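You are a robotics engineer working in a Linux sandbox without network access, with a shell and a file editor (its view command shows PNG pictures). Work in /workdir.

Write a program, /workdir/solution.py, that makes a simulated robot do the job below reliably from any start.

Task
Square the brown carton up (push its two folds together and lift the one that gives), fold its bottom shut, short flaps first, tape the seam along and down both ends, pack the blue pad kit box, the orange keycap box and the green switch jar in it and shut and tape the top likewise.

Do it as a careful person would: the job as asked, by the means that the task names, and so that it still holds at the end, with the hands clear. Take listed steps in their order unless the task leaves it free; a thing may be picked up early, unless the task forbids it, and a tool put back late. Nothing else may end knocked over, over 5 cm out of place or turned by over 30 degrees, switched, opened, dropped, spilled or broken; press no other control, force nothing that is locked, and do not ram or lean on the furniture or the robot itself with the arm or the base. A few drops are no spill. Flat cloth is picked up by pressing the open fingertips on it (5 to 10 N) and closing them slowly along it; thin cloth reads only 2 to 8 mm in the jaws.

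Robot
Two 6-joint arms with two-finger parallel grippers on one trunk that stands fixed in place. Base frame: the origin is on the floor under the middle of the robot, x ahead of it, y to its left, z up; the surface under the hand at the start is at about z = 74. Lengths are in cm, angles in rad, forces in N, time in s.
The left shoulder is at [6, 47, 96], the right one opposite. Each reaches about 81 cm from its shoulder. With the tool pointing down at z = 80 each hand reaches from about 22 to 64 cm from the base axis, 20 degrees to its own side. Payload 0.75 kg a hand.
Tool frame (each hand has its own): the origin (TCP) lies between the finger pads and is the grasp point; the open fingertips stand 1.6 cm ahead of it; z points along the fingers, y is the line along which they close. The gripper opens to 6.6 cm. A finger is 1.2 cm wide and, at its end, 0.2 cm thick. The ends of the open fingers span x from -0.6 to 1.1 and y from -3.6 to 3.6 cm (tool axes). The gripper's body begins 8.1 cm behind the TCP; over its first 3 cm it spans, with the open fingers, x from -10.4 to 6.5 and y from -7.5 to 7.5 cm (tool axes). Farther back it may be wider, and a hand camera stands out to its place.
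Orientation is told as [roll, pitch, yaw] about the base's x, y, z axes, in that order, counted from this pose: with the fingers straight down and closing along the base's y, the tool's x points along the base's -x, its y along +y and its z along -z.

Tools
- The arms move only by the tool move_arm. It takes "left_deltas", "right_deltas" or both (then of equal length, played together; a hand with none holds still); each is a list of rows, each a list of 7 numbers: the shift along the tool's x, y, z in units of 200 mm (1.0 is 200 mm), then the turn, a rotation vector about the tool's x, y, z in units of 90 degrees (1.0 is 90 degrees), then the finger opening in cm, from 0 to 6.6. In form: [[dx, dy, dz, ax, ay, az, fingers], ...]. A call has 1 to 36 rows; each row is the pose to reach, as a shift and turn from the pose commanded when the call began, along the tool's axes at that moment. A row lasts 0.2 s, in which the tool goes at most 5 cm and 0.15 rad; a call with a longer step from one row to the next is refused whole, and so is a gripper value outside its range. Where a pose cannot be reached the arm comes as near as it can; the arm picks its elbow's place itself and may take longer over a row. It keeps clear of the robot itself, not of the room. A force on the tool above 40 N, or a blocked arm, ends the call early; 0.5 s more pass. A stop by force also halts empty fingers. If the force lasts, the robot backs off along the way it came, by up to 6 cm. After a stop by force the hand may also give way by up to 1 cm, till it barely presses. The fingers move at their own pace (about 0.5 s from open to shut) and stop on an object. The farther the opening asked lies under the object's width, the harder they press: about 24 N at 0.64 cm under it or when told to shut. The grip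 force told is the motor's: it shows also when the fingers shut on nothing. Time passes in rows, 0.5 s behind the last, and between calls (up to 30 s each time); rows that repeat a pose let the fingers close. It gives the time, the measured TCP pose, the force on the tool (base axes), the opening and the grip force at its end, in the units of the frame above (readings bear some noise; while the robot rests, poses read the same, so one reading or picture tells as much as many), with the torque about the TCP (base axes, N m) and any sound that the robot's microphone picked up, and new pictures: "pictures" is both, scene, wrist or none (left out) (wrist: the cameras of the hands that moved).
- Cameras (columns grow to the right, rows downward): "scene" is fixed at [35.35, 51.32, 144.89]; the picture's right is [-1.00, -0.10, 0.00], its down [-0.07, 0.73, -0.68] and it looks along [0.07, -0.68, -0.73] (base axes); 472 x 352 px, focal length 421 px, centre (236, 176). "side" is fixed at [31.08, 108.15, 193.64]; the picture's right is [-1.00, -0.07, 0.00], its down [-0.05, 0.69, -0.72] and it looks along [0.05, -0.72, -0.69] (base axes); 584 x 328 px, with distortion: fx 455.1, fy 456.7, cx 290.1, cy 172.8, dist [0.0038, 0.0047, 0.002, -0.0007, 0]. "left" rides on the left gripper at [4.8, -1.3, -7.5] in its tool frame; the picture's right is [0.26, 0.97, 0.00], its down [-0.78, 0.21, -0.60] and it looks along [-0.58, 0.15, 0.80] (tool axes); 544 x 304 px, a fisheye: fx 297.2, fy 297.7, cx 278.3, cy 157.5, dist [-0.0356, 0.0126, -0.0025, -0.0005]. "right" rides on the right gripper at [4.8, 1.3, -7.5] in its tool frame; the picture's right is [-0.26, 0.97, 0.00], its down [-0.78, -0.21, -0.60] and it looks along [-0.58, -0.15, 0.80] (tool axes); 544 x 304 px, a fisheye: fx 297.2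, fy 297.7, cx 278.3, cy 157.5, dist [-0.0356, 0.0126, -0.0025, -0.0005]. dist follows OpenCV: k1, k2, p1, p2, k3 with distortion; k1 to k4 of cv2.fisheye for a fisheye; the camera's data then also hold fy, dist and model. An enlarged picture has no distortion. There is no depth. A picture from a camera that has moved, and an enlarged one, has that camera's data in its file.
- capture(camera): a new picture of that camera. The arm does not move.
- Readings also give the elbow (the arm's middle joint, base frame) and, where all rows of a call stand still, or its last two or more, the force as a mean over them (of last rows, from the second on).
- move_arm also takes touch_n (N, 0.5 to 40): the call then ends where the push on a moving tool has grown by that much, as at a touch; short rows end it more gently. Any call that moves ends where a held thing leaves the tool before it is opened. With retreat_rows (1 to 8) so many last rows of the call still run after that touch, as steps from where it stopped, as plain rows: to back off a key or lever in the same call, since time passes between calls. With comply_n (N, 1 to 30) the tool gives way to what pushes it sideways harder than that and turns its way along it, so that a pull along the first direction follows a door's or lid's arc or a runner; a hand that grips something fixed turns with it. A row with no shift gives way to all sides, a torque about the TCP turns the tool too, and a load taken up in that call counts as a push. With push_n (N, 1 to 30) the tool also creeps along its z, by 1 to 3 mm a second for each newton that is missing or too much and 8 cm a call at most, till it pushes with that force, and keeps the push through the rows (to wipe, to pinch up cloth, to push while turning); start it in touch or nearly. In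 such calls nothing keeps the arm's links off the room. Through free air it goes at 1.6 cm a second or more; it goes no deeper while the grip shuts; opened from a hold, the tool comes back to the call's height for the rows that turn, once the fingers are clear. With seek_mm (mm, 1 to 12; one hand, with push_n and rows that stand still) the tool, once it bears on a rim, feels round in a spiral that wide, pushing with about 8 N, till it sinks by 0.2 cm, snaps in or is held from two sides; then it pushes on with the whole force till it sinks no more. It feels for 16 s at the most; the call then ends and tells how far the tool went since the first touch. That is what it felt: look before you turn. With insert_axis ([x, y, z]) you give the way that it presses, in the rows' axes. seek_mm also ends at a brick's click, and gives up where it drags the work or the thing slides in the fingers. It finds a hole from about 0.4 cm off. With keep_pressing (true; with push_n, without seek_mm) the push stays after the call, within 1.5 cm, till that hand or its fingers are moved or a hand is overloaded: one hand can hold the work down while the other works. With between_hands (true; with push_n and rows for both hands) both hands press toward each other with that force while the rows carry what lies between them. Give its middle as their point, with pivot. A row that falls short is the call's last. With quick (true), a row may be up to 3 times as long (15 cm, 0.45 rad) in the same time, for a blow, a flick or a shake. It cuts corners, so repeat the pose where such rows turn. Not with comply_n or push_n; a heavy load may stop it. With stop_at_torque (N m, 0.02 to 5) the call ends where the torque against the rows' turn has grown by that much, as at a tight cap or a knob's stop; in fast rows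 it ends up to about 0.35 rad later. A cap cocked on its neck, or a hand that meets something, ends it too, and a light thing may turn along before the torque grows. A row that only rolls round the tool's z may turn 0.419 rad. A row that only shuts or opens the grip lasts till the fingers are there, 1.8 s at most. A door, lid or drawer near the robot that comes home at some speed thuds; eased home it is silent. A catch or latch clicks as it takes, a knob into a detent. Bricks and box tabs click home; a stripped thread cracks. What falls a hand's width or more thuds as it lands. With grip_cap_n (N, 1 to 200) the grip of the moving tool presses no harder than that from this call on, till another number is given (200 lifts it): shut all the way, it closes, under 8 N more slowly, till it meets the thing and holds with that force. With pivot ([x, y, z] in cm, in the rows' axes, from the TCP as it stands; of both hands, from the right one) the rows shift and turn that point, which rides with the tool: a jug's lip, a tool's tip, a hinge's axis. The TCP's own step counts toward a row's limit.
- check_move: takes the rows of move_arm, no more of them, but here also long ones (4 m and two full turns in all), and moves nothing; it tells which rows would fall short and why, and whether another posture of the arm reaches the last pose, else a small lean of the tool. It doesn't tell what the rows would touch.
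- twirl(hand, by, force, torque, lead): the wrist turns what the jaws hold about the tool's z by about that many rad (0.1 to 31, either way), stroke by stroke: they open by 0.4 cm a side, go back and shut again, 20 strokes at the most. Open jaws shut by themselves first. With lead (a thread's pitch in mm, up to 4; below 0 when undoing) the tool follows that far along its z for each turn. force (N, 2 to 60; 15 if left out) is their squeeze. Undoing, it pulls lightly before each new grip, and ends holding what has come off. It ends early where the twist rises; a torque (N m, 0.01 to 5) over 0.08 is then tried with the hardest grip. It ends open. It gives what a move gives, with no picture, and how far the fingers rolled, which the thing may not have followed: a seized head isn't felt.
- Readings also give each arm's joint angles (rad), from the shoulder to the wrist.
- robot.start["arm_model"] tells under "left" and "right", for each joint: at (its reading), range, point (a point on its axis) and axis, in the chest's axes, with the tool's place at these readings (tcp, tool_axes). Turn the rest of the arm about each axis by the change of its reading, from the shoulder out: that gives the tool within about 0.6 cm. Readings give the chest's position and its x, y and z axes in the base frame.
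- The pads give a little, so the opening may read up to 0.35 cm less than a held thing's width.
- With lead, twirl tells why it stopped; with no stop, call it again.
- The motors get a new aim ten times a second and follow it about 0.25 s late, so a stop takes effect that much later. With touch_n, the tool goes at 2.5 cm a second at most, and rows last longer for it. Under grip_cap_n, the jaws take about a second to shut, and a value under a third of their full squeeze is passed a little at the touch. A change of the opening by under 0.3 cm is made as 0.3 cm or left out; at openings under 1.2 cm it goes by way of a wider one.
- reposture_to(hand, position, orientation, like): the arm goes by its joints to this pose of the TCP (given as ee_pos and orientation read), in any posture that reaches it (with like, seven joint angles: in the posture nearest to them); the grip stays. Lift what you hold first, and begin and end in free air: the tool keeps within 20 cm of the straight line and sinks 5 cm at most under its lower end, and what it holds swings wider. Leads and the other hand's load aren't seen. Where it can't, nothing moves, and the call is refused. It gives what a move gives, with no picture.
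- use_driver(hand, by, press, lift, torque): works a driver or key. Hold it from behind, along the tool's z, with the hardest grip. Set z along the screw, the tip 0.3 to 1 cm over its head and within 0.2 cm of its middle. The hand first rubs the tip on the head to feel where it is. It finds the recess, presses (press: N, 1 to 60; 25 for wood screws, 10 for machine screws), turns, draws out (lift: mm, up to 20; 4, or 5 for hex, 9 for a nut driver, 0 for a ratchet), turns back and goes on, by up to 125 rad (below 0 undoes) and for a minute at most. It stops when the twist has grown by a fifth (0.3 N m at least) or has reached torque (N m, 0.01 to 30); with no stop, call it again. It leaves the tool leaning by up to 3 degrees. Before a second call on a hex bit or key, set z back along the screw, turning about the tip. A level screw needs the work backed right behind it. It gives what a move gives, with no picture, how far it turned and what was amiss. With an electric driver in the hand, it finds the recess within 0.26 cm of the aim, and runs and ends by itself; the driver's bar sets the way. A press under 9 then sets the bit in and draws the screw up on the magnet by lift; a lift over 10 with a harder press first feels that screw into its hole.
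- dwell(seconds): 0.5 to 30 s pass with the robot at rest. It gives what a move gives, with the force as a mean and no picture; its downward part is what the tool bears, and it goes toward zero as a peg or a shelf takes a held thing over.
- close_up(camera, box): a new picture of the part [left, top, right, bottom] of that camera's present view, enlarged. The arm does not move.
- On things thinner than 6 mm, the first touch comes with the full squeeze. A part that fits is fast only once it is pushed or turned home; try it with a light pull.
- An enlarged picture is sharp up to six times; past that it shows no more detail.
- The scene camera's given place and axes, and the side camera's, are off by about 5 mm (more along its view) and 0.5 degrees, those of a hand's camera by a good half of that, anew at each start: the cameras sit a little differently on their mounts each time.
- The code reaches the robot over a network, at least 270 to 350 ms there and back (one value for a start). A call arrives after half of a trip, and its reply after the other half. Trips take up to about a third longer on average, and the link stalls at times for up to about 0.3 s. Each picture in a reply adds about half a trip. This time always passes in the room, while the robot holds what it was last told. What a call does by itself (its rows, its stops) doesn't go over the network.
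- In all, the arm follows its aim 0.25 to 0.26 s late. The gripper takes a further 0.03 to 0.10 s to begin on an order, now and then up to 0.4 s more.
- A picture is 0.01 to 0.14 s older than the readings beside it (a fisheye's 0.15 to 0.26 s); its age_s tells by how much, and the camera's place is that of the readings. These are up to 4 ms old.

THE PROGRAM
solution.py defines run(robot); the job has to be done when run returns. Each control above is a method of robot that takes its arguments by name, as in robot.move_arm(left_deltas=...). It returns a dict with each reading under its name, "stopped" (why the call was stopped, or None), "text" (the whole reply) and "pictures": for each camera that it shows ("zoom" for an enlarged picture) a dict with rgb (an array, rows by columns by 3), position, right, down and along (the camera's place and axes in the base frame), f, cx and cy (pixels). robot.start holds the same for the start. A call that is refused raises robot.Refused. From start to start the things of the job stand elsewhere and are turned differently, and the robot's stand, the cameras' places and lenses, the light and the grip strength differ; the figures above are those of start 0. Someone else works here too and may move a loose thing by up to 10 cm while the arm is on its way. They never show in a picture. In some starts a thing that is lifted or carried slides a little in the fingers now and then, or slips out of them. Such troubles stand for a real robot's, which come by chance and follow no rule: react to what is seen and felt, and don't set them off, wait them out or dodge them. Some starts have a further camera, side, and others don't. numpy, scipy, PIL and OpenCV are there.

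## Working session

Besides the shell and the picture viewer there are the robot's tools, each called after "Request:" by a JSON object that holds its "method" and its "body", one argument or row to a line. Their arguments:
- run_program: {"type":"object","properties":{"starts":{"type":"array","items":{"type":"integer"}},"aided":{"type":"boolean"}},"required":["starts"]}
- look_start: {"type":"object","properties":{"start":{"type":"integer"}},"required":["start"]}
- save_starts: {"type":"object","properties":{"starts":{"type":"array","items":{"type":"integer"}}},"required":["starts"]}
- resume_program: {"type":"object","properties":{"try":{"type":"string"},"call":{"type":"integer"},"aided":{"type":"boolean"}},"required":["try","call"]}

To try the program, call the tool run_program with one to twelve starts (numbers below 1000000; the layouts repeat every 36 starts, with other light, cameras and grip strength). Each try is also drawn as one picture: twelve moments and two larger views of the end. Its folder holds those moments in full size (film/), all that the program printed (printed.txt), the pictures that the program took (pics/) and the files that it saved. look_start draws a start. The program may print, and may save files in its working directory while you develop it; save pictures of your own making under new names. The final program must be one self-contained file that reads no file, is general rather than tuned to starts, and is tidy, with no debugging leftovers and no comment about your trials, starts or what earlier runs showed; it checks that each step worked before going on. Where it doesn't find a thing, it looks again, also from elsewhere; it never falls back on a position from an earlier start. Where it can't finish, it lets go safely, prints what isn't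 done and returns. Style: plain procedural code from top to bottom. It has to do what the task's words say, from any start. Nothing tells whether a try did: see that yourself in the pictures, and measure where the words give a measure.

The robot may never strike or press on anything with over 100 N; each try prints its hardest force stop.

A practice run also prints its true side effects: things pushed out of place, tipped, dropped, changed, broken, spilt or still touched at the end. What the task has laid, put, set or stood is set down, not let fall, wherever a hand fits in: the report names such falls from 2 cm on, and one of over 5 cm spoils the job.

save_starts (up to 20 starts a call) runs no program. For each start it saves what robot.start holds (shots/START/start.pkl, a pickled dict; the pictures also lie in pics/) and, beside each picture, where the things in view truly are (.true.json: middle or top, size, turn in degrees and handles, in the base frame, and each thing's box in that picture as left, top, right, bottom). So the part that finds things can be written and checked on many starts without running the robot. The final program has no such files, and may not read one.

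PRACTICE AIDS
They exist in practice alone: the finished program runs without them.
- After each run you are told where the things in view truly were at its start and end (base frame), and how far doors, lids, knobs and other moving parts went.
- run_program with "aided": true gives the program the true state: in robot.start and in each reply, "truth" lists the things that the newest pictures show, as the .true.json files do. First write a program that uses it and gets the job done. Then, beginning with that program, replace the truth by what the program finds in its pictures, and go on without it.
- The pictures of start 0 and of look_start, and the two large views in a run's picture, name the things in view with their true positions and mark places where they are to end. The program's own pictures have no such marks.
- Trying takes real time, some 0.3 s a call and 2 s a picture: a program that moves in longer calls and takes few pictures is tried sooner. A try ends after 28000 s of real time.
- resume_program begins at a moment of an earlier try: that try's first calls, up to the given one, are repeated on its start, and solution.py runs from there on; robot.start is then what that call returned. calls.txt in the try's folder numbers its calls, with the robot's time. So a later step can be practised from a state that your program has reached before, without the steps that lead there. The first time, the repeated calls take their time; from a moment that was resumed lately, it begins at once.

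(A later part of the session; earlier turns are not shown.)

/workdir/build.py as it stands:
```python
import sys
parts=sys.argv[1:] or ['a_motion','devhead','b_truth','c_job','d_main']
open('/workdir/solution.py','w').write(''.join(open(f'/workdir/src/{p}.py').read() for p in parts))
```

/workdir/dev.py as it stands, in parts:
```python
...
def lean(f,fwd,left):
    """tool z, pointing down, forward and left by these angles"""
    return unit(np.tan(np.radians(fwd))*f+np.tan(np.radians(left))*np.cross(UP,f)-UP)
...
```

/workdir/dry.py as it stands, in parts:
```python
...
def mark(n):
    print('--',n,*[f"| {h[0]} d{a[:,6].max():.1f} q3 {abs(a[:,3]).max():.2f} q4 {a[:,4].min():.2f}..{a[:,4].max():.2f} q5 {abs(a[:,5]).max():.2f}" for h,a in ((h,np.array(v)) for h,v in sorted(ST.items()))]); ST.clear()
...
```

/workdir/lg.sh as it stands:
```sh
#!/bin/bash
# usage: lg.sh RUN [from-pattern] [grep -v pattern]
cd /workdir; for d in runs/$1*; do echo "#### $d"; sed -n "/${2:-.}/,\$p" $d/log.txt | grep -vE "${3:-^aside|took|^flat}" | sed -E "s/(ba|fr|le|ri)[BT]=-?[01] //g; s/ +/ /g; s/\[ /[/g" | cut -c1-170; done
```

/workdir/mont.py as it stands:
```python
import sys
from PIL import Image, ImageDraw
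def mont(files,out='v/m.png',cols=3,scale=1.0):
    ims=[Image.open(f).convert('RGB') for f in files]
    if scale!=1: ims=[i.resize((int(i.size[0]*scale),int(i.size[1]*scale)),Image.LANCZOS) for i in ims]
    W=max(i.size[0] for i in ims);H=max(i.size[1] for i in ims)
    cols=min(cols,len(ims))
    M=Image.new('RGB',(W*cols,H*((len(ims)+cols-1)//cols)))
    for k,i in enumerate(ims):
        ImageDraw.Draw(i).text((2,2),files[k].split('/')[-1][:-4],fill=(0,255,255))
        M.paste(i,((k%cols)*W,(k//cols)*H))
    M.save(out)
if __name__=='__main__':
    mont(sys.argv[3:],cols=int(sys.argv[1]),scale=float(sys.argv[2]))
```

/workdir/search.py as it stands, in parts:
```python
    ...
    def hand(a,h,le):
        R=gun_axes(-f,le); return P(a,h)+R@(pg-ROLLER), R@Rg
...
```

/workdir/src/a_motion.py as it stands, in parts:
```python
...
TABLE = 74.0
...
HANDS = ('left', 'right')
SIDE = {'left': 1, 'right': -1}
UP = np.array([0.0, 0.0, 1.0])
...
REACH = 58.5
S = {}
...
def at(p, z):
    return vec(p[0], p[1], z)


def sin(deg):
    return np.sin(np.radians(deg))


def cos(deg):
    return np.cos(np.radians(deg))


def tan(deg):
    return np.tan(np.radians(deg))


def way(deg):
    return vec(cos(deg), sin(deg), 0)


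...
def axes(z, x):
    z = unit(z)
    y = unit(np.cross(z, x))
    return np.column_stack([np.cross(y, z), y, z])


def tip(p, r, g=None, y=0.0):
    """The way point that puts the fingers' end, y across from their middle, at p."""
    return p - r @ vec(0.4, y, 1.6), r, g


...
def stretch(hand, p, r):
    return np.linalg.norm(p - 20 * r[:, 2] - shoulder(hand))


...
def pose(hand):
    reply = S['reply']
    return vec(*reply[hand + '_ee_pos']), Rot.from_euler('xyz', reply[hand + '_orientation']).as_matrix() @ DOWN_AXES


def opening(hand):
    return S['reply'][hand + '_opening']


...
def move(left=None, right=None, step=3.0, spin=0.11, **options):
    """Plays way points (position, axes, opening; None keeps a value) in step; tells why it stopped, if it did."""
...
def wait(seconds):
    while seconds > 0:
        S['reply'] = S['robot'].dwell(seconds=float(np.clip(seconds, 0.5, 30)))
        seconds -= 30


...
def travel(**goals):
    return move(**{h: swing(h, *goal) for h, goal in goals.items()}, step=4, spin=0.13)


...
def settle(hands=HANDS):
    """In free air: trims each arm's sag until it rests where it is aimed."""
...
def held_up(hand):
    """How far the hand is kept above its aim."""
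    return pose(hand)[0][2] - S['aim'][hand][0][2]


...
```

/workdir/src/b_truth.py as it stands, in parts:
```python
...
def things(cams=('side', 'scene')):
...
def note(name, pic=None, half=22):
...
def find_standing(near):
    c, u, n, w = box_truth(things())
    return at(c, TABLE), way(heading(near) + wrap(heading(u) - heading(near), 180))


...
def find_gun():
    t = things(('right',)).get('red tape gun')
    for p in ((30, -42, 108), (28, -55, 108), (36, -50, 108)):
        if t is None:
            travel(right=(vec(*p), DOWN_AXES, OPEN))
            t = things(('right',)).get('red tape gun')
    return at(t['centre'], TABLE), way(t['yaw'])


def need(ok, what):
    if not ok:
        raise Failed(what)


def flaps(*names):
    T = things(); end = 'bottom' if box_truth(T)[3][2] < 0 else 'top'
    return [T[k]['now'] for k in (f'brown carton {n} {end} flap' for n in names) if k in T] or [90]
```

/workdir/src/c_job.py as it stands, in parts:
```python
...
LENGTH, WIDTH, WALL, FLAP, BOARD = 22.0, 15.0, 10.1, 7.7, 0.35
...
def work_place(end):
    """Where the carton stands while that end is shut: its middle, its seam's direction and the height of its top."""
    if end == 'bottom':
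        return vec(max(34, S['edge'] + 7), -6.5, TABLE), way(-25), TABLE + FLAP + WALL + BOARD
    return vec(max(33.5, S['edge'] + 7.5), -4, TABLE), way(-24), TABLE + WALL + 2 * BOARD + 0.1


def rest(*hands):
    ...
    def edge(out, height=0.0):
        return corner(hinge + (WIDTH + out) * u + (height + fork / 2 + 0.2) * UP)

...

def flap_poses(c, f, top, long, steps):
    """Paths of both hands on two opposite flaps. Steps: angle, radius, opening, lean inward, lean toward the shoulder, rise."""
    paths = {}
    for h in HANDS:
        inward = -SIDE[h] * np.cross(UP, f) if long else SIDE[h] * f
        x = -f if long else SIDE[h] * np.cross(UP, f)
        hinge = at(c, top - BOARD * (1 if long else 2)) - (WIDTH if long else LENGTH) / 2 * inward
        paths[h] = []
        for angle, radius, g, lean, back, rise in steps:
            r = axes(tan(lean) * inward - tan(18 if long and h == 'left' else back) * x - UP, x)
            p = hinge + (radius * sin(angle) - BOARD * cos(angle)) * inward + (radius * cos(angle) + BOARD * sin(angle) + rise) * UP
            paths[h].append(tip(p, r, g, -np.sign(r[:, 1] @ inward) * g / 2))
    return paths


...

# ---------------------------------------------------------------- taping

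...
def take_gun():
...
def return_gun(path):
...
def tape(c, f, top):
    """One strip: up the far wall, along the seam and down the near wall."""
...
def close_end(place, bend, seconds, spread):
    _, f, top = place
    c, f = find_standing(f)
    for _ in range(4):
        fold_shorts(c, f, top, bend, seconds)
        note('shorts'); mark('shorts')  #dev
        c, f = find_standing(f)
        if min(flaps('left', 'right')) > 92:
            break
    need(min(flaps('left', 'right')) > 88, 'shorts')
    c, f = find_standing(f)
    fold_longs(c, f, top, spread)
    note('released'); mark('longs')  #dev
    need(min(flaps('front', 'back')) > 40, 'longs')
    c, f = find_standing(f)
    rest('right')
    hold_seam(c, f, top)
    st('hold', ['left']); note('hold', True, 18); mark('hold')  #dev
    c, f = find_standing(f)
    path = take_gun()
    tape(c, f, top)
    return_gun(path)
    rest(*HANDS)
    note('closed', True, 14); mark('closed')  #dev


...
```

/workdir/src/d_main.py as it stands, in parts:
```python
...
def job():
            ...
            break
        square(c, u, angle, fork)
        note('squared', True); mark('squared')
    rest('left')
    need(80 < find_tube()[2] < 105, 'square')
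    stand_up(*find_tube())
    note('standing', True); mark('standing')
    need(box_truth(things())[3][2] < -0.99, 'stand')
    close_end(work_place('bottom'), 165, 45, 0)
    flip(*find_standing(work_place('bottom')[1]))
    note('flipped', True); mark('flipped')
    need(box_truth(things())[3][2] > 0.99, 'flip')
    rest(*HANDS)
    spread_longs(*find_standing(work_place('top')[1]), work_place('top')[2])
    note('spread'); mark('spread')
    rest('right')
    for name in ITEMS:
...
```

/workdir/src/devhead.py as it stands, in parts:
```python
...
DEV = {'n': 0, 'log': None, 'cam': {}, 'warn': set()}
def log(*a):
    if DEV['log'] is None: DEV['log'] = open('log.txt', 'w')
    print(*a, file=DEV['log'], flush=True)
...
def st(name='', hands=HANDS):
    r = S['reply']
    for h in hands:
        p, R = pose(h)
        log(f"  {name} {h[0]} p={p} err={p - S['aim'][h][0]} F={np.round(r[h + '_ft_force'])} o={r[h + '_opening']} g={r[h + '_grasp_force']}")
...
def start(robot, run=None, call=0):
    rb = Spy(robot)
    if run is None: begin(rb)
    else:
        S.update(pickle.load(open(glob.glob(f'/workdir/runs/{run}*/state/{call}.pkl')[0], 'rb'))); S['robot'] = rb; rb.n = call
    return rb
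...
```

```bash
cd /workdir
python3 - <<'EOF'
import re
s=open('src/c_job.py').read()
a=s.index('def flap_poses'); b=s.index('# ---------------------------------------------------------------- taping')
s=s[:a]+'''def flap_pose(hand, c, f, top, long, angle, radius, g, lean, back, rise=0.0):
    """The hand's pose that has its outer fingertip on a flap, leaning outward and toward the shoulder; and the flap's own way."""
    inward = -SIDE[hand] * np.cross(UP, f) if long else SIDE[hand] * f
    x = -f if long else SIDE[hand] * np.cross(UP, f)
    hinge = at(c, top - BOARD * (1 if long else 2)) - (WIDTH if long else LENGTH) / 2 * inward
    along, out = sin(angle) * inward + cos(angle) * UP, sin(angle) * UP - cos(angle) * inward
    for more in range(0, 21, 2):
        r = axes(tan(lean) * inward - tan(back + more) * x - UP, x)
        p = tip(hinge + radius * along + BOARD * out + rise * UP, r, g, -np.sign(r[:, 1] @ inward) * g / 2)
        if stretch(hand, *p[:2]) < REACH:
            break
    return p, along


def flap_moves(place, steps, step=1.0):
    return move(**{h: [flap_pose(h, *place, *s)[0] for s in steps] for h in HANDS}, step=step)


def flap_approach(place, first):
    travel(**{h: flap_pose(h, *place, *first, 4)[0] for h in HANDS})
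    settle()
    flap_moves(place, [first], 1.5)


def flap_push(place, steps):
    """Pushes two opposite flaps through these steps, making up for what each arm trails; tells whether they went freely."""
    trail = {h: np.zeros(3) for h in HANDS}
    for s in steps:
        goals = {h: flap_pose(h, *place, *s) for h in HANDS}
        stopped = move(**{h: (p - trail[h], r, g) for h, ((p, r, g), _) in goals.items()}, step=0.7)
        st(s[0]); note(s[0]) if DEV.get('flaps') else None  #dev
        if stopped or any(opening(h) > s[2] + 0.8 or held_up(h) > 3 for h in HANDS):
            return False
        for h, ((p, _, _), along) in goals.items():
            miss = trail[h] + 0.8 * (pose(h)[0] - p)
            miss -= (miss @ along) * along
            trail[h] = miss * min(1, 2.2 / max(np.linalg.norm(miss), 1e-6))
    return True


def flap_leave():
    move(**{h: [(*pose(h), 4.5), (at(pose(h)[0], 104), None)] for h in HANDS}, step=1.5)


def fold_shorts(c, f, top, bend, seconds):
    """Folds the short flaps in and creases them, bent past flat, so that they stay down."""
    place = (c, f, top, False)
    flap_approach(place, (-20, 6.5, 5, 6, 24))
    if not flap_push(place, [(5, 6.5, 4, 14, 24), (18, 6.4, 4, 17, 23), (32, 6.3, 4, 20, 22), (52, 6.1, 4, 26, 16),
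                             (72, 5.8, 4, 30, 10), (86, 5.4, 3.5, 30, 8), (90, 4.5, 0, 22, 8)]):
        return flap_leave()
    flap_moves(place, [(125, 4.3, 0, 12, 5), (bend, 4.3, 0, 10, 4)])
    st('over'); note('over', True, 18)  #dev
    wait(seconds)
    flap_moves(place, [(120, 4.3, 0, 12, 5), (90, 4.5, 0, 12, 8), (60, 5, 0, 12, 14), (60, 5, 0, 12, 26, 8)], 2)


def fold_longs(c, f, top, start):
    place = (c, f, top, True)
    flap_approach(place, (start - 18, 6.5, 4.5, 28, 0))
    if not flap_push(place, [(5, 6.5, 4.5, 30, 0), (18, 6.4, 4.5, 33, 0), (30, 6.3, 4.2, 38, 0), (44, 6.2, 3.8, 45, 0),
                             (58, 6, 3, 50, 0), (75, 5.3, 0, 46, 0), (93, 4.8, 0, 42, 0)]):
        return flap_leave()
    note('longs', True, 18)  #dev
    wait(20)
    flap_moves(place, [(70, 5.3, 0, 42, 0), (45, 5.5, 0, 42, 0), (30, 6, 0, 42, 0, 5)], 1.5)


def spread_longs(c, f, top):
    """Bends the long flaps outward to make room for the hand."""
    place = (c, f, top, True)
    flap_approach(place, (-14, 6.5, 3.5, 5, 10))
    flap_moves(place, [(-14, 6.0, 1.2, 5, 10), (-35, 6.3, 2, -5, 10), (-65, 6.8, 3, -10, 10)])
    st('spread'); note('spread', True, 18)  #dev
    flap_moves(place, [(-45, 6.5, 3.5, -5, 10), (-45, 6.5, 3.5, -5, 10, 7)], 1.5)


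'''+s[b:]
s=s.replace("if min(flaps('left', 'right')) > 92:","if min(flaps('left', 'right')) > 85:").replace("need(min(flaps('left', 'right')) > 88, 'shorts')","need(min(flaps('left', 'right')) > 85, 'shorts')")
open('src/c_job.py','w').write(s)
s=open('src/d_main.py').read()
s=s.replace("165, 45, 0)","165, 15, 0)")
open('src/d_main.py','w').write(s)
EOF
python3 build.py; python3 dry.py 6 | grep -v "^ *aside\|^flat" | cut -c1-200
cat > src/t_x.py <<'EOF'


def run(robot):
    robot = start(robot, '043_start12', 244)
    DEV['flaps'] = 1
    try:
        close_end(work_place('bottom'), 165, 15, 0)
    except Failed as e:
        log('FAILED', e)
EOF
python3 build.py a_motion devhead b_truth c_job t_x
```

```text
-- cleared | l d58.5 q3 0.03 q4 0.67..1.62 q5 1.09 | r d56.4 q3 0.00 q4 1.57..1.71 q5 0.95
dragged [39. -2. 74.] -90 [39. -2. 74.]
-- dragged | l d54.2 q3 0.06 q4 0.54..1.13 q5 1.74 | r d43.5 q3 0.00 q4 0.71..1.57 q5 1.72
lift [1.6, 1.6]
   hover [0.15, 0.15] [0.0, 0.0]
   hover [0.14, 0.14] [0.0, 0.0]
   hover [0.14, 0.14] [0.0, 0.0]
   hover [0.14, 0.14] [0.0, 0.0]
   hover [0.14, 0.14] [0.0, 0.0]
   hover [0.14, 0.14] [0.0, 0.0]
press 0.45 True
-- squared | l d43.6 q3 1.51 q4 0.49..1.01 q5 1.57 | r d45.6 q3 0.99 q4 0.59..0.95 q5 1.55
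press -0.6 True
-- squared | l d40.4 q3 1.51 q4 0.49..1.01 q5 0.70 | r d45.8 q3 0.95 q4 0.64..0.93 q5 0.51
-- standing | l d43.2 q3 0.87 q4 1.06..1.62 q5 0.24 | r d54.3 q3 1.72 q4 0.91..1.56 q5 1.35
-- shorts | l d52.0 q3 0.30 q4 0.99..1.59 q5 1.03 | r d53.4 q3 0.43 q4 1.12..1.54 q5 1.25
-- longs | l d58.9 q3 0.49 q4 1.13..1.57 q5 0.92 | r d52.8 q3 0.40 q4 0.80..1.31 q5 1.21
-- hold | l d58.6 q3 0.36 q4 1.03..1.53 q5 0.95 | r d42.4 q3 0.17 q4 0.97..1.63 q5 1.12
-- hover | r d57.0 q3 0.35 q4 0.69..1.60 q5 2.87
-- end | l d54.5 q3 0.50 q4 0.91..1.12 q5 0.94 | r d56.3 q3 0.22 q4 1.09..1.33 q5 0.62
-- taped | l d55.3 q3 0.47 q4 1.10..1.25 q5 0.29 | r d56.2 q3 0.88 q4 1.21..1.54 q5 0.56
None
-- closed | l d56.7 q3 0.45 q4 1.30..1.62 q5 0.34 | r d55.1 q3 0.44 q4 0.69..1.63 q5 2.87
-- flipped | l d50.7 q3 1.69 q4 1.45..1.63 q5 2.45 | r d40.4 q3 2.74 q4 1.23..1.76 q5 1.64
-- spread | l d55.5 q3 1.57 q4 1.16..1.62 q5 0.59 | r d47.8 q3 2.54 q4 0.97..1.63 q5 1.51
  LIMIT 143 left ['far'] [39.6  2.6 97.7] [0.92, 0.82, 0.56, 0.02, 1.75, 0.22] 59.6
  LIMIT 144 left ['far'] [33.5 -3.4 95.3] [1.06, 0.93, 0.44, 0.03, 1.75, 0.65] 60.1
  LIMIT 147 left ['far'] [33.6 -3.7 93.5] [1.06, 0.91, 0.53, 0.04, 1.67, 0.65] 59.7
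  LIMIT 148 left ['far'] [35.6 -1.9 96.1] [1.02, 0.94, 0.38, 0.02, 1.8, 0.64] 60.3
  LIMIT 153 left ['far'] [36.8  1.5 99.3] [0.98, 0.82, 0.5, -0.02, 1.83, 0.63] 59.9
  LIMIT 154 left ['far'] [33.6 -2.3 96. ] [1.07, 0.95, 0.38, -0.03, 1.84, 0.64] 60.3
  LIMIT 157 left ['far'] [34.7 -1.1 81.5] [1.1, 1.09, 0.6, -0.2, 1.61, 0.69] 59.3
  LIMIT 158 left ['far'] [36.6 -1.1 96.5] [1.01, 1.03, 0.21, -0.02, 1.92, 0.59] 60.9
  LIMIT 163 left ['far'] [43.6  2.3 98.3] [0.91, 0.8, 0.6, -0.12, 1.58, -1.92] 59.4
  LIMIT 164 left ['far'] [37.5 -4.9 96.7] [1.08, 0.89, 0.49, -0.16, 1.55, -2.5] 59.9
  LIMIT 165 left ['far'] [40.6 -6.3 80. ] [1.04, 1.12, 0.6, -0.16, 1.21, -2.48] 59.4
  LIMIT 166 left ['far'] [40.6 -6.3 78.9] [1.04, 1.13, 0.61, -0.16, 1.19, -2.47] 59.3
  LIMIT 167 left ['far'] [40.6 -6.3 80.5] [1.04, 1.11, 0.59, -0.16, 1.22, -2.48] 59.4
-- packed | l d61.5 q3 0.25 q4 0.67..1.94 q5 2.51 | r d51.1 q3 0.19 q4 1.49..1.63 q5 1.44
  LIMIT 168 left ['far'] [36.5 -4.9 98. ] [1.08, 0.86, 0.5, -0.12, 1.57, -2.39] 59.9
-- shorts | l d59.9 q3 0.36 q4 0.75..1.57 q5 2.39 | r d55.3 q3 0.45 q4 0.96..1.58 q5 0.62
-- longs | l d57.4 q3 0.52 q4 1.09..1.50 q5 0.95 | r d54.5 q3 0.39 q4 0.52..1.34 q5 1.23
-- hold | l d56.9 q3 0.44 q4 0.80..1.46 q5 1.08 | r d44.1 q3 0.16 q4 0.98..1.63 q5 1.13
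-- hover | r d54.8 q3 0.32 q4 0.69..1.60 q5 2.87
-- end | l d51.0 q3 0.62 q4 0.68..0.90 q5 1.06 | r d54.2 q3 0.24 q4 0.90..1.12 q5 0.64
-- taped | l d51.3 q3 0.56 q4 0.90..1.03 q5 0.13 | r d53.4 q3 0.93 q4 1.00..1.38 q5 0.68
None
-- closed | l d55.2 q3 0.50 q4 1.09..1.62 q5 0.30 | r d52.0 q3 0.42 q4 0.69..1.63 q5 2.87
```

Request:
{"method": "resume_program", "body": {
  "try": "043_start12",
  "call": 244,
  "aided": true
}}

```text
start 12: the program crashed; ended at 440 s after 102 calls; force stops 0; side effects: carton back bottom is still touched; carton front bottom is still touched; picture: runs/046_start12/film.png
truly, at the start (base frame, cm): brown carton middle [43.1, -11.8, 74.2], turned -73.0 degrees; blue pad kit box middle [31.2, 10.4, 75.9], turned -75.0 degrees; brown carton inside top [38.8, -13.1, 81.8], turned -73.0 degrees; orange keycap box middle [42.0, 14.3, 75.3], turned -89.0 degrees; green switch jar middle [55.4, 6.4, 76.2], turned -58.0 degrees; brown carton back wall middle [47.4, -26.2, 75.1], turned to 178.0 degrees (shut 90.0, open 0.0); brown carton back bottom flap middle [38.9, -28.7, 75.1], turned to 0.0 degrees (shut 90.0, open 0.0); brown carton right wall middle [48.4, -29.6, 74.4], turned to 2.0 degrees (shut 90.0, open 0.0); brown carton right bottom flap middle [40.3, -32.0, 74.4], turned to -0.0 degrees (shut 90.0, open 0.0); brown carton back top flap middle [55.9, -23.6, 75.1], turned to 0.0 degrees (shut 90.0, open 0.0); brown carton right top flap middle [56.5, -27.1, 74.4], turned to -0.0 degrees (shut 90.0, open 0.0); brown carton front bottom flap middle [34.6, -14.4, 74.2], turned to 0.0 degrees (shut 90.0, open 0.0); brown carton left wall middle [42.1, -8.5, 74.8], turned to 2.0 degrees (shut 90.0,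 open 0.0); brown carton left bottom flap middle [34.0, -10.9, 74.8], turned to 0.0 degrees (shut 90.0, open 0.0); brown carton front top flap middle [51.6, -9.3, 74.2], turned to 0.0 degrees (shut 90.0, open 0.0); brown carton left top flap middle [50.2, -6.0, 74.8], turned to 0.0 degrees (shut 90.0, open 0.0)
truly, at the end (base frame, cm): brown carton middle [37.4, 1.2, 86.6], turned 154.0 degrees; blue pad kit box middle [31.7, 22.7, 75.9], turned 0.0 degrees; brown carton inside top [34.0, -5.6, 91.1], turned 154.0 degrees; orange keycap box middle [48.0, 20.0, 75.3], turned -45.0 degrees; green switch jar middle [54.0, 25.4, 76.3], turned -46.0 degrees; brown carton right bottom flap middle [27.1, -2.4, 91.3], turned to 90.0 degrees (shut 90.0, open 0.0); brown carton back bottom flap middle [31.7, -8.8, 91.7], turned to 90.3 degrees (shut 90.0, open 0.0); brown carton right wall middle [23.7, -0.5, 86.6], turned to 87.4 degrees (shut 90.0, open 0.0); brown carton front bottom flap middle [35.7, -2.2, 91.7], turned to 90.3 degrees (shut 90.0, open 0.0); brown carton back wall middle [30.0, -12.2, 86.6], turned to 92.6 degrees (shut 90.0, open 0.0); brown carton left bottom flap middle [40.4, -8.6, 91.3], turned to 90.0 degrees (shut 90.0, open 0.0); brown carton right top flap middle [23.7, -0.5, 78.2], turned to -0.1 degrees (shut 90.0, open 0.0); brown carton back top flap middle [30.1, -12.1, 77.8], turned to 2.2 degrees (shut 90.0, open 0.0); brown carton left wall middle [43.7, -10.5, 86.6], turned to 87.4 degrees (shut 90.0, open 0.0); brown carton front top flap middle [37.4, 1.2, 77.8], turned to 0.2 degrees (shut 90.0, open 0.0); brown carton left top flap middle [43.7, -10.5, 78.2], turned to 0.3 degrees (shut 90.0, open 0.0)
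truly, parts that move: brown carton back wall turns from 90 (shut) to 0 (open) degrees: 178 at the start, 47.6 to 178 on the way, 92.6 at the end; brown carton back bottom flap turns from 90 (shut) to 0 (open) degrees: 0 at the start, -1.7 to 90.3 on the way, 90.3 at the end; brown carton right wall turns from 90 (shut) to 0 (open) degrees: 2 at the start, 2 to 132.4 on the way, 87.4 at the end; brown carton right bottom flap turns from 90 (shut) to 0 (open) degrees: -0 at the start, -0 to 141.7 on the way, 90 at the end; brown carton back top flap turns from 90 (shut) to 0 (open) degrees: 0 at the start, -3.9 to 2.7 on the way, 2.2 at the end; brown carton right top flap turns from 90 (shut) to 0 (open) degrees: -0 at the start, -0.1 to -0 on the way, -0.1 at the end; brown carton front bottom flap turns from 90 (shut) to 0 (open) degrees: 0 at the start, -3.1 to 90.3 on the way, 90.3 at the end; brown carton left wall turns from 90 (shut) to 0 (open) degrees: 2 at the start, 2 to 132.4 on the way, 87.4 at the end
Traceback (most recent call last):
  File "solution.py", line 907, in run
    close_end(work_place('bottom'), 165, 15, 0)
    ~~~~~~~~~^^^^^^^^^^^^^^^^^^^^^^^^^^^^^^^^^^
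  File "solution.py", line 854, in close_end
    path = take_gun()
  File "solution.py", line 766, in take_gun
    c, nose = find_gun()
              ~~~~~~~~^^
  File "solution.py", line 369, in find_gun
    return at(t['centre'], TABLE), way(t['yaw'])
              ~^^^^^^^^^^
TypeError: 'NoneType' object is not subscriptable
```

```bash
cd /workdir; ./lg.sh 046; ls runs/046*
```

```text
#### runs/046_start12
 5 l p=[24.7 -1.8 99.9] err=[-0.3 -0.1 -0.1] F=[4. -9. 0.] o=4.01 g=0.6
 5 r p=[42.2 -9.5 100. ] err=[0.4 -0.2 -0. ] F=[-9. -8. -3.] o=3.99 g=0.7
5: t=313 c=[33.4 -5.7 86.7] az=157 w=[-0. -0. -1.] leB=3 leW=85 riB=3 
 18 l p=[25.7 -2.3 100.1] err=[-0.7 -0.1 0.4] F=[-7. 11. -3.] o=4.05 g=1.8
 18 r p=[41.6 -9.3 99.9] err=[1.2 -0.7 0.2] F=[10. 2. 6.] o=3.99 g=1.5
18: t=315 c=[33.5 -6. 86.8] az=157 w=[-0. 0. -1.] leB=13 leW=85 riB=12 
 32 l p=[26.9 -3. 99.3] err=[-1.1 -0.2 0.3] F=[-8. 10. -2.] o=4.05 g=2.1
 32 r p=[40. -8.6 99.3] err=[1.5 -0.9 0.4] F=[6. -0. 6.] o=4.01 g=1.4
32: t=318 c=[33.4 -5.9 86.7] az=156 w=[-0. -0. -1.] leB=31 leW=85 riB=29 
 52 l p=[28.3 -3.8 98. ] err=[-1.1 -0.5 0.6] F=[-7. 10. 0.] o=4.03 g=1.5
 52 r p=[38.7 -7.7 97.6] err=[1.6 -0.8 0.6] F=[-4. -9. 2.] o=3.99 g=1.5
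52: t=321 c=[33.6 -6. 86.6] az=156 w=[-0. -0. -1.] frB=-3 leB=58 leW=85 riB=49 
 72 l p=[29.4 -3.8 96.1] err=[-0.5 -0.4 0.8] F=[-2. 2. 4.] o=3.99 g=0.1
 72 r p=[38.2 -7.1 95.4] err=[1.2 -0.4 0.6] F=[-6. -9. 2.] o=3.97 g=0.1
72: t=323 c=[33.7 -5.7 86.6] az=154 w=[-0. -0. -1.] leB=84 leW=87 riB=70 
 86 l p=[29.4 -3.7 94.8] err=[0.2 -0.3 1.1] F=[2. -2. 6.] o=3.44 g=0.0
 86 r p=[38.2 -7. 93.9] err=[0.4 0.1 0.4] F=[-10. -8. 2.] o=3.44 g=0.0
86: t=326 c=[33.7 -5.7 86.6] az=154 w=[-0. -0. -1.] leB=97 leW=88 riB=82 
 90 l p=[27.4 -3.1 93.5] err=[0.5 -0.3 1.2] F=[-2. 7. 3.] o=0.0 g=23.1
 90 r p=[39.7 -7.7 92.6] err=[-0.2 0.5 -0.2] F=[8. 10. 3.] o=0.0 g=23.4
90: t=328 c=[33.9 -5.9 86.6] az=154 w=[-0. -0. -1.] leB=102 leW=87 riB=85 
 over l p=[25.7 -2.1 90. ] err=[1.4 -0.1 1. ] F=[8. -10. 4.] o=0.0 g=23.1
 over r p=[41.6 -8. 89.1] err=[-1. 1. 0.2] F=[-13. -6. 2.] o=0.0 g=23.1
over: t=332 c=[33.9 -5.5 86.7] az=155 w=[-0. -0. -1.] leB=147 leW=87 riB=142 
shorts: t=353 c=[34.1 -6. 86.6] az=154 w=[-0. -0. -1.] leB=95 leW=87 riB=96 
== shorts call 281 t=353
 5 l p=[37.7 -0.4 100.9] err=[0.5 0.3 0.1] F=[-10. 13. -4.] o=4.58 g=0.9
 5 r p=[31.6 -11.9 100.8] err=[-0.1 -0.1 -0. ] F=[-4. -9. -1.] o=4.56 g=0.6
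5: t=369 c=[34.2 -6. 86.7] az=153 w=[-0. -0. -1.] baB=3 frB=3 leB=95 leW=87 riB=94 
 18 l p=[37.5 -1.1 100.6] err=[1.3 1. 0. ] F=[5. 3. 5.] o=4.62 g=2.6
 18 r p=[32.4 -10.6 100.7] err=[-0.1 -0.1 0.1] F=[-6. -8. 1.] o=4.62 g=2.8
18: t=371 c=[34.4 -5.9 86.6] az=153 w=[-0. -0. -1.] baB=16 frB=13 leB=89 leW=87 riB=88 
 30 l p=[36.9 -2.4 100. ] err=[1.8 1. 0.4] F=[11. -5. 6.] o=4.22 g=0.9
 30 r p=[32.9 -9.7 100.1] err=[0.1 -0. 0.2] F=[0. -1. 8.] o=4.24 g=1.1
30: t=374 c=[34.4 -5.9 86.6] az=153 w=[-0. -0. -1.] baB=31 frB=32 leB=89 leW=87 riB=88 
 44 l p=[36.1 -3.2 98.6] err=[1.8 0.8 0.4] F=[11. -6. 5.] o=3.82 g=0.1
 44 r p=[33.4 -9.1 99.2] err=[0.3 -0.1 0.3] F=[1. 1. 8.] o=3.82 g=0.1
44: t=376 c=[34.1 -5.7 86.6] az=153 w=[-0. -0. -1.] baB=46 frB=54 leB=89 leW=88 riB=88 
 58 l p=[35.6 -3.4 97.1] err=[1.4 0.6 0.6] F=[7. -2. 6.] o=3.0 g=0.0
 58 r p=[33.5 -8.6 98.1] err=[0.4 -0. 0.7] F=[1. -2. 7.] o=2.98 g=0.0
58: t=379 c=[33.8 -5.6 86.6] az=154 w=[-0. -0. -1.] baB=57 frB=70 leB=89 leW=88 riB=89 
 75 l p=[35.1 -3.4 94.6] err=[0.3 -0.3 1. ] F=[2. -4. 6.] o=0.0 g=25.3
 75 r p=[33.1 -8.7 95.4] err=[0.4 0.4 1.1] F=[4. 0. 6.] o=0.0 g=25.3
75: t=382 c=[33.7 -5.4 86.6] az=154 w=[-0. -0. -1.] baB=74 frB=85 leB=90 leW=88 riB=89 
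 93 l p=[35. -3.6 93.9] err=[-0.6 -0.8 1.8] F=[-10. 9. 9.] o=0.0 g=24.9
 93 r p=[33. -8.8 93.6] err=[0.3 0.5 1.4] F=[-3. -7. 8.] o=0.0 g=26.4
93: t=384 c=[33.6 -5.6 86.6] az=154 w=[-0. -0. -1.] baB=90 baT=3 frB=90 leB=90 leW=88 riB=90 
longs: t=384 c=[33.6 -5.5 86.6] az=154 w=[-0. -0. -1.] baB=90 baT=3 frB=90 leB=90 leW=88 riB=90 
released: t=411 c=[33.7 -5.4 86.6] az=154 w=[-0. -0. -1.] baB=53 frB=53 leB=90 leW=87 riB=90 
== longs call 322 t=411
 hold l p=[27.4 -2.8 93.6] err=[-0.2 -0.3 1.4] F=[-1. -1. 12.] o=3.93 g=0.0
hold: t=429 c=[33.7 -5.4 86.6] az=153 w=[-0. -0. -1.] baB=90 frB=90 leB=90 leW=87 riB=90 
== hold call 337 t=429
calls.txt
film
film.png
log.txt
pics
printed.txt
s01_over.png
s02_longs.png
s03_hold.png
solution.py
state
```

```bash
cd /workdir; python3 - <<'EOF'
s=open('src/b_truth.py').read()
s=s.replace("""    return at(t['centre'], TABLE), way(t['yaw'])


def need""","""    t = t or S['T']['red tape gun']
    return at(t['centre'], TABLE), way(t['yaw'])


def need""").replace("""    t = things(('right',)).get('red tape gun')
    for p in ((30, -42, 108), (28, -55, 108), (36, -50, 108)):""","""    t = things(('right', 'side', 'scene')).get('red tape gun') or S['T'].get('red tape gun')
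    for p in ((30, -42, 108), (28, -55, 108), (36, -50, 108), (42, -45, 108)):""")
open('src/b_truth.py','w').write(s)
EOF
grep -h "^flat" runs/043_*/log.txt | cut -c1-80
cat > src/t_x.py <<'EOF'


def run(robot):
    robot = start(robot, '046_start12', 337)
    _, f, top = work_place('bottom')
    c, f = find_standing(f)
    path = take_gun()
    S['path'] = path
    mark('gun')
    tape(c, f, top)
    return_gun(path)
    rest(*HANDS)
    note('closed', True, 14); mark('closed')  #dev
EOF
python3 build.py a_motion devhead b_truth c_job t_x
```

```text
flat [ 43.1 -11.8  74. ] -73.19130837379315 gun [ 49.  -53.6  74. ] 9.0 {'orange
flat [48.2 -4.4 74. ] -86.56636963754949 gun [ 58.7 -46.9  74. ] 5.0 {'orange ke
flat [43.1  2.8 74. ] -85.9958270592906 gun [ 49.8 -46.2  74. ] -17.000000000000
flat [47.3 -4.  74. ] -90.0 gun [ 49.3 -42.   74. ] -10.0 {'orange keycap box': 
```

Request:
{"method": "resume_program", "body": {
  "try": "046_start12",
  "call": 337,
  "aided": true
}}

```text
start 12: the program ran to its end; ended at 578 s after 84 calls; force stops 0; side effects: none; picture: runs/047_start12/film.png
truly, at the start (base frame, cm): brown carton middle [43.1, -11.8, 74.2], turned -73.0 degrees; blue pad kit box middle [31.2, 10.4, 75.9], turned -75.0 degrees; brown carton inside top [38.8, -13.1, 81.8], turned -73.0 degrees; orange keycap box middle [42.0, 14.3, 75.3], turned -89.0 degrees; green switch jar middle [55.4, 6.4, 76.2], turned -58.0 degrees; brown carton back wall middle [47.4, -26.2, 75.1], turned to 178.0 degrees (shut 90.0, open 0.0); brown carton back bottom flap middle [38.9, -28.7, 75.1], turned to 0.0 degrees (shut 90.0, open 0.0); brown carton right wall middle [48.4, -29.6, 74.4], turned to 2.0 degrees (shut 90.0, open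 0.0); brown carton right bottom flap middle [40.3, -32.0, 74.4], turned to -0.0 degrees (shut 90.0, open 0.0); brown carton back top flap middle [55.9, -23.6, 75.1], turned to 0.0 degrees (shut 90.0, open 0.0); brown carton right top flap middle [56.5, -27.1, 74.4], turned to -0.0 degrees (shut 90.0, open 0.0); brown carton front bottom flap middle [34.6, -14.4, 74.2], turned to 0.0 degrees (shut 90.0, open 0.0); brown carton left wall middle [42.1, -8.5, 74.8], turned to 2.0 degrees (shut 90.0, open 0.0); brown carton left bottom flap middle [34.0, -10.9, 74.8], turned to 0.0 degrees (shut 90.0, open 0.0); brown carton front top flap middle [51.6, -9.3, 74.2], turned to 0.0 degrees (shut 90.0, open 0.0); brown carton left top flap middle [50.2, -6.0, 74.8], turned to 0.0 degrees (shut 90.0, open 0.0)
truly, at the end (base frame, cm): brown carton middle [40.6, 11.2, 86.6], turned 88.0 degrees; blue pad kit box middle [32.3, 25.9, 75.9], turned -4.0 degrees; brown carton inside top [32.9, 11.5, 91.1], turned 88.0 degrees; orange keycap box middle [48.0, 20.0, 75.3], turned -45.0 degrees; green switch jar middle [54.0, 25.4, 76.3], turned -46.0 degrees; brown carton right bottom flap middle [33.0, 19.2, 91.4], turned to 88.8 degrees (shut 90.0, open 0.0); brown carton back bottom flap middle [28.3, 12.3, 94.0], turned to 52.6 degrees (shut 90.0, open 0.0); brown carton right wall middle [33.3, 23.0, 86.6], turned to 87.4 degrees (shut 90.0, open 0.0); brown carton front bottom flap middle [37.5, 11.3, 94.0], turned to 52.7 degrees (shut 90.0, open 0.0); brown carton back wall middle [25.3, 12.4, 86.6], turned to 92.6 degrees (shut 90.0, open 0.0); brown carton left bottom flap middle [32.8, 4.4, 91.4], turned to 89.0 degrees (shut 90.0, open 0.0); brown carton right top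 flap middle [33.3, 22.9, 78.2], turned to 1.6 degrees (shut 90.0, open 0.0); brown carton back top flap middle [25.3, 12.4, 77.8], turned to 0.5 degrees (shut 90.0, open 0.0); brown carton left wall middle [32.6, 0.6, 86.6], turned to 87.4 degrees (shut 90.0, open 0.0); brown carton front top flap middle [40.5, 11.2, 77.8], turned to 0.9 degrees (shut 90.0, open 0.0); green cable middle [33.8, 43.5, 74.3]
truly, parts that move: brown carton back wall turns from 90 (shut) to 0 (open) degrees: 178 at the start, 91.2 to 178 on the way, 92.6 at the end; brown carton back bottom flap turns from 90 (shut) to 0 (open) degrees: 0 at the start, -1.7 to 90.3 on the way, 52.6 at the end; brown carton right wall turns from 90 (shut) to 0 (open) degrees: 2 at the start, 2 to 88.8 on the way, 87.4 at the end; brown carton right bottom flap turns from 90 (shut) to 0 (open) degrees: -0 at the start, -0 to 141.7 on the way, 88.8 at the end; brown carton back top flap turns from 90 (shut) to 0 (open) degrees: 0 at the start, -0.3 to 4.1 on the way, 0.5 at the end; brown carton right top flap turns from 90 (shut) to 0 (open) degrees: -0 at the start, -0.1 to 1.6 on the way, 1.6 at the end; brown carton front bottom flap turns from 90 (shut) to 0 (open) degrees: 0 at the start, -3.1 to 90.3 on the way, 52.7 at the end; brown carton left wall turns from 90 (shut) to 0 (open) degrees: 2 at the start, 2 to 88.8 on the way, 87.4 at the end
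```

```bash
cd /workdir; ./lg.sh 047; ls runs/047*; python3 mont.py 3 0.8 runs/047*/s*.png
```

```text
#### runs/047_start12
 gun r p=[44. -56.2 77. ] err=[0. -0.1 0.1] F=[1. 1. 3.] o=2.29 g=8.6
 gun up r p=[48.9 -55.4 97. ] err=[-0.1 -0.1 -0.6] F=[7. -2. -6.] o=2.16 g=32.8
== gun call 351 t=453
 hover r p=[47.1 -12.1 113.3] err=[0. -0. -0.] F=[9. 5. -2.] o=2.16 g=32.5
 lean 11.3 side 6.3 roller [15.7 -2.4 0.2] -57.0 83
hover: t=470 c=[33.7 -5.5 86.6] az=153 w=[-0. -0. -1.] baB=90 baT=2 frB=90 leB=90 leW=87 riB=90 
== hover call 363 t=470
 wall r p=[44.5 -11.3 105.6] err=[1.2 -1. 0.1] F=[15. 7. -1.] o=2.16 g=32.3
 lean 10.3 side 6.9 roller [12.7 -3. -7.6] -61.0 83
wall: t=478 c=[33.7 -5.5 86.6] az=153 w=[-0. -0. -1.] baB=90 baT=2 frB=90 leB=90 leW=87 riB=90 
 mid r p=[39.7 -9.3 111. ] err=[3.1 -2.4 0.4] F=[18. 5. 3.] o=2.29 g=32.7
 lean 22.9 side 6.6 roller [12.1 -3.3 -1.6] -43.0 84
mid: t=493 c=[33.2 -5.6 86.9] az=153 w=[0. -0. -1.] baB=90 baT=4 frB=90 leB=90 leW=87 riB=90 
 TEXT 379 stopped in row 11 (left hand): the held thing left the tool; the commanded pose is now the measured one
 STOPPED 379 stopped in row 11 (left hand): the held thing left the tool; the commanded pose is now the measured one
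 end r p=[24.7 -0.9 110.1] err=[0.4 -0.2 -0.5] F=[-2. -14. -10.] o=2.16 g=32.5
 lean 13.7 side 5.2 roller [-8.2 -1.9 -3.2] -47.0 85
end: t=506 c=[32.1 11. 86.6] az=91 w=[-0. -0. -1.] baB=53 frB=53 leB=89 leW=87 riB=89 
== end call 385 t=506
 corner r p=[14.7 4.2 104.8] err=[-0.3 0.3 -1.5] F=[-3. 15. -2.] o=2.16 g=32.8
 lean 44.5 side 3.3 roller [-9.2 -1. -4.3] -32.0 86
corner: t=520 c=[32.8 11.7 86.7] az=88 w=[-0. -0. -1.] baB=53 frB=53 leB=89 leW=87 riB=89 
 near r p=[15.2 3.7 100.9] err=[-0.2 0. -0.8] F=[-1. 2. 0.] o=2.16 g=32.7
 lean 44.0 side 3.0 roller [-8.7 -1.1 -8.2] -32.0 86
near: t=527 c=[33. 11.9 86.6] az=88 w=[-0. -0. -1.] baB=53 frB=53 leB=89 leW=87 riB=89 
 off r p=[28.3 -2.3 116.9] err=[0.1 0.3 -0.9] F=[1. 5. -3.] o=2.16 g=32.6
 lean 11.3 side 3.6 roller [-5.2 -1.1 3.2] -45.0 86
off: t=539 c=[32.9 11.8 86.6] az=88 w=[-0. -0. -1.] baB=53 frB=53 leB=89 leW=87 riB=89 
== taped call 405 t=539
{'name': 'red tape gun', 'centre': [50.4, -54.1, 76.9], 'size': [30.7, 12.5, 5.8], 'yaw': 10.0, 'tilt': 0, 'foot_top_z': [74.0, 79.8], 'handles': [[41.5, -57.4, 76.9]]}
closed: t=576 c=[32.9 11.8 86.6] az=88 w=[-0. -0. -1.] baB=53 frB=53 leB=89 leW=87 riB=89 
== closed call 421 t=576
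calls.txt
film
film.png
log.txt
pics
printed.txt
s01_gunup.png
s02_hover.png
s03_hover.png
s04_wall.png
s05_mid.png
s06_end.png
s07_corner.png
s08_near.png
s09_off.png
s10_closed.png
solution.py
state
```

View /workdir/v/m.png

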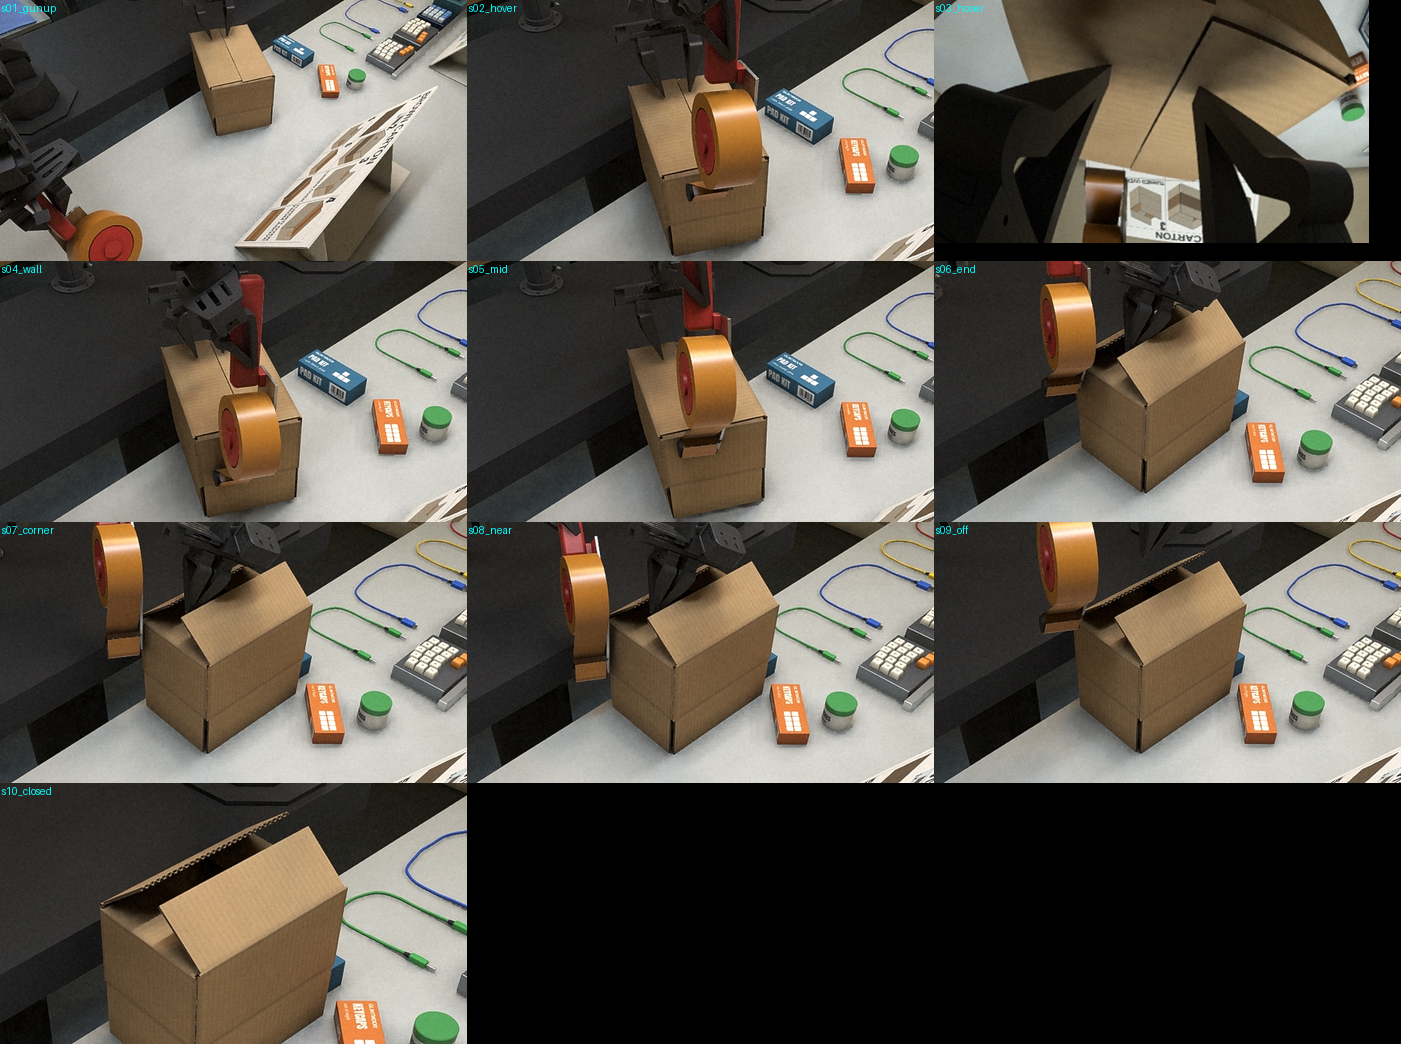

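```bash
cd /workdir
cat calib.py; ls runs | head -8; cat topview.py | head -40; cat runs/00[1-3]*/solution.py | head -50
```

```text
import json,pickle,itertools,numpy as np
from scipy.optimize import least_squares
from lib import *
np.set_printoptions(precision=1,suppress=True,linewidth=200)
def project(c,P):
    d=(np.asarray(P,float)-c['position'])@np.column_stack([c['right'],c['down'],c['along']])
    r=np.hypot(d[:,0],d[:,1])+1e-9
    if c.get('model')=='fisheye':
        t=np.arctan2(r,d[:,2]); k=c['dist']; s=t*(1+k[0]*t**2+k[1]*t**4+k[2]*t**6+k[3]*t**8)/r
    else: s=1/d[:,2]
    return np.column_stack([c['cx']+c['f']*s*d[:,0],c['cy']+c.get('fy',c['f'])*s*d[:,1]])
def corners(t):
    return np.array(t['centre'])+(np.array(list(itertools.product((-.5,.5),repeat=3)))*t['size'])@turn(UP,t['yaw']).T
def shifted(c,x,p,R):
    M=R@Rot.from_rotvec(np.radians(x[:3])).as_matrix()@R.T
    o=dict(c); o['position']=p+M@(c['position']-p)+x[3:]
    for k in('right','down','along'): o[k]=M@c[k]
    return o
def fit(c,things,p,R):
    T=[t for t in things if t['name'] in('blue pad kit box','orange keycap box','green switch jar') and 'box' in t and t['name']!='leaflet']
    def res(x):
        o=shifted(c,x,p,R); r=[]
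        for t in T:
            u=project(o,corners(t)); r+=list(np.r_[u.min(0),u.max(0)]-t['box'])
        return np.r_[r,x[3:]/1.0,x[:3]/20]
    s=least_squares(res,np.zeros(6),loss='soft_l1')
    return s.x,np.abs(s.fun[:-6]).mean() if T else 0,len(T),np.abs(res(np.zeros(6))[:-6]).mean() if T else 0
if __name__=='__main__':
  for s in range(0,36):
    d=pickle.load(open(f'shots/{s}/start.pkl','rb')); S['reply']=d; out=[]
    for h in ('left',):
        x,e,n,e0=fit(d['pictures'][h],json.load(open(f'shots/{s}/pics/000_{h}.true.json'))['things'],*pose(h))
        out+=[h[0],x[:3],x[3:],round(e,1),round(e0,1),n]
    print(s,*out)
003_start1
004_start8
005_start32
006_start32
007_start32
008_start32
009_start17
010_start17
import pickle,sys,numpy as np,cv2
from PIL import Image,ImageDraw
def project(c,P):
    d=(np.asarray(P,float)-c['position'])@np.column_stack([c['right'],c['down'],c['along']])
    r=np.hypot(d[...,0],d[...,1])+1e-9
    if c.get('model')=='fisheye':
        t=np.arctan2(r,d[...,2]); k=c['dist']; s=t*(1+k[0]*t**2+k[1]*t**4+k[2]*t**6+k[3]*t**8)/r
    else: s=np.where(d[...,2]>1,1/np.maximum(d[...,2],1),1e3)
    return np.stack([c['cx']+c['f']*s*d[...,0],c['cy']+c.get('fy',c['f'])*s*d[...,1]],-1)
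def top(c,k=2,z=74,xr=(95,5),yr=(80,-80)):
    y,x=np.meshgrid(np.arange(yr[0],yr[1],-1/k),np.arange(xr[0],xr[1],-1/k))
    u=project(c,np.stack([x,y,0*x+z],-1)).astype('f4')
    return cv2.remap(c['rgb'],u[...,0],u[...,1],cv2.INTER_LINEAR)
if __name__=='__main__':
    ims=[]
    for n in map(int,sys.argv[1:]):
        d=pickle.load(open(f'shots/{n}/start.pkl','rb'))
        im=top(d['pictures']['side']).copy()
        for x in (15,20,25,30): im[(95-x)*2,::4]=(0,255,255)
        for y in (-60,-30,0,30,60): im[::4,(80-y)*2]=(0,255,0)
        im=Image.fromarray(im); ImageDraw.Draw(im).text((2,2),str(n),fill=(255,255,0)); ims.append(np.array(im))
    while len(ims)%4: ims.append(0*ims[0])
    Image.fromarray(np.vstack([np.hstack(ims[i:i+4]) for i in range(0,len(ims),4)])).save('v/m.png')
import numpy as np
def run(robot):
    print([m for m in dir(robot) if not m.startswith('_')])
    tr=robot.start['truth']
    print(type(tr))
    print(tr)
    r=robot.close_up(camera='scene',box=[230,20,470,245])
    r=robot.close_up(camera='scene',box=[250,30,370,140])
    r=robot.close_up(camera='scene',box=[340,70,470,180])
    r=robot.close_up(camera='scene',box=[270,110,400,240])
    r=robot.close_up(camera='scene',box=[130,150,340,345])
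```

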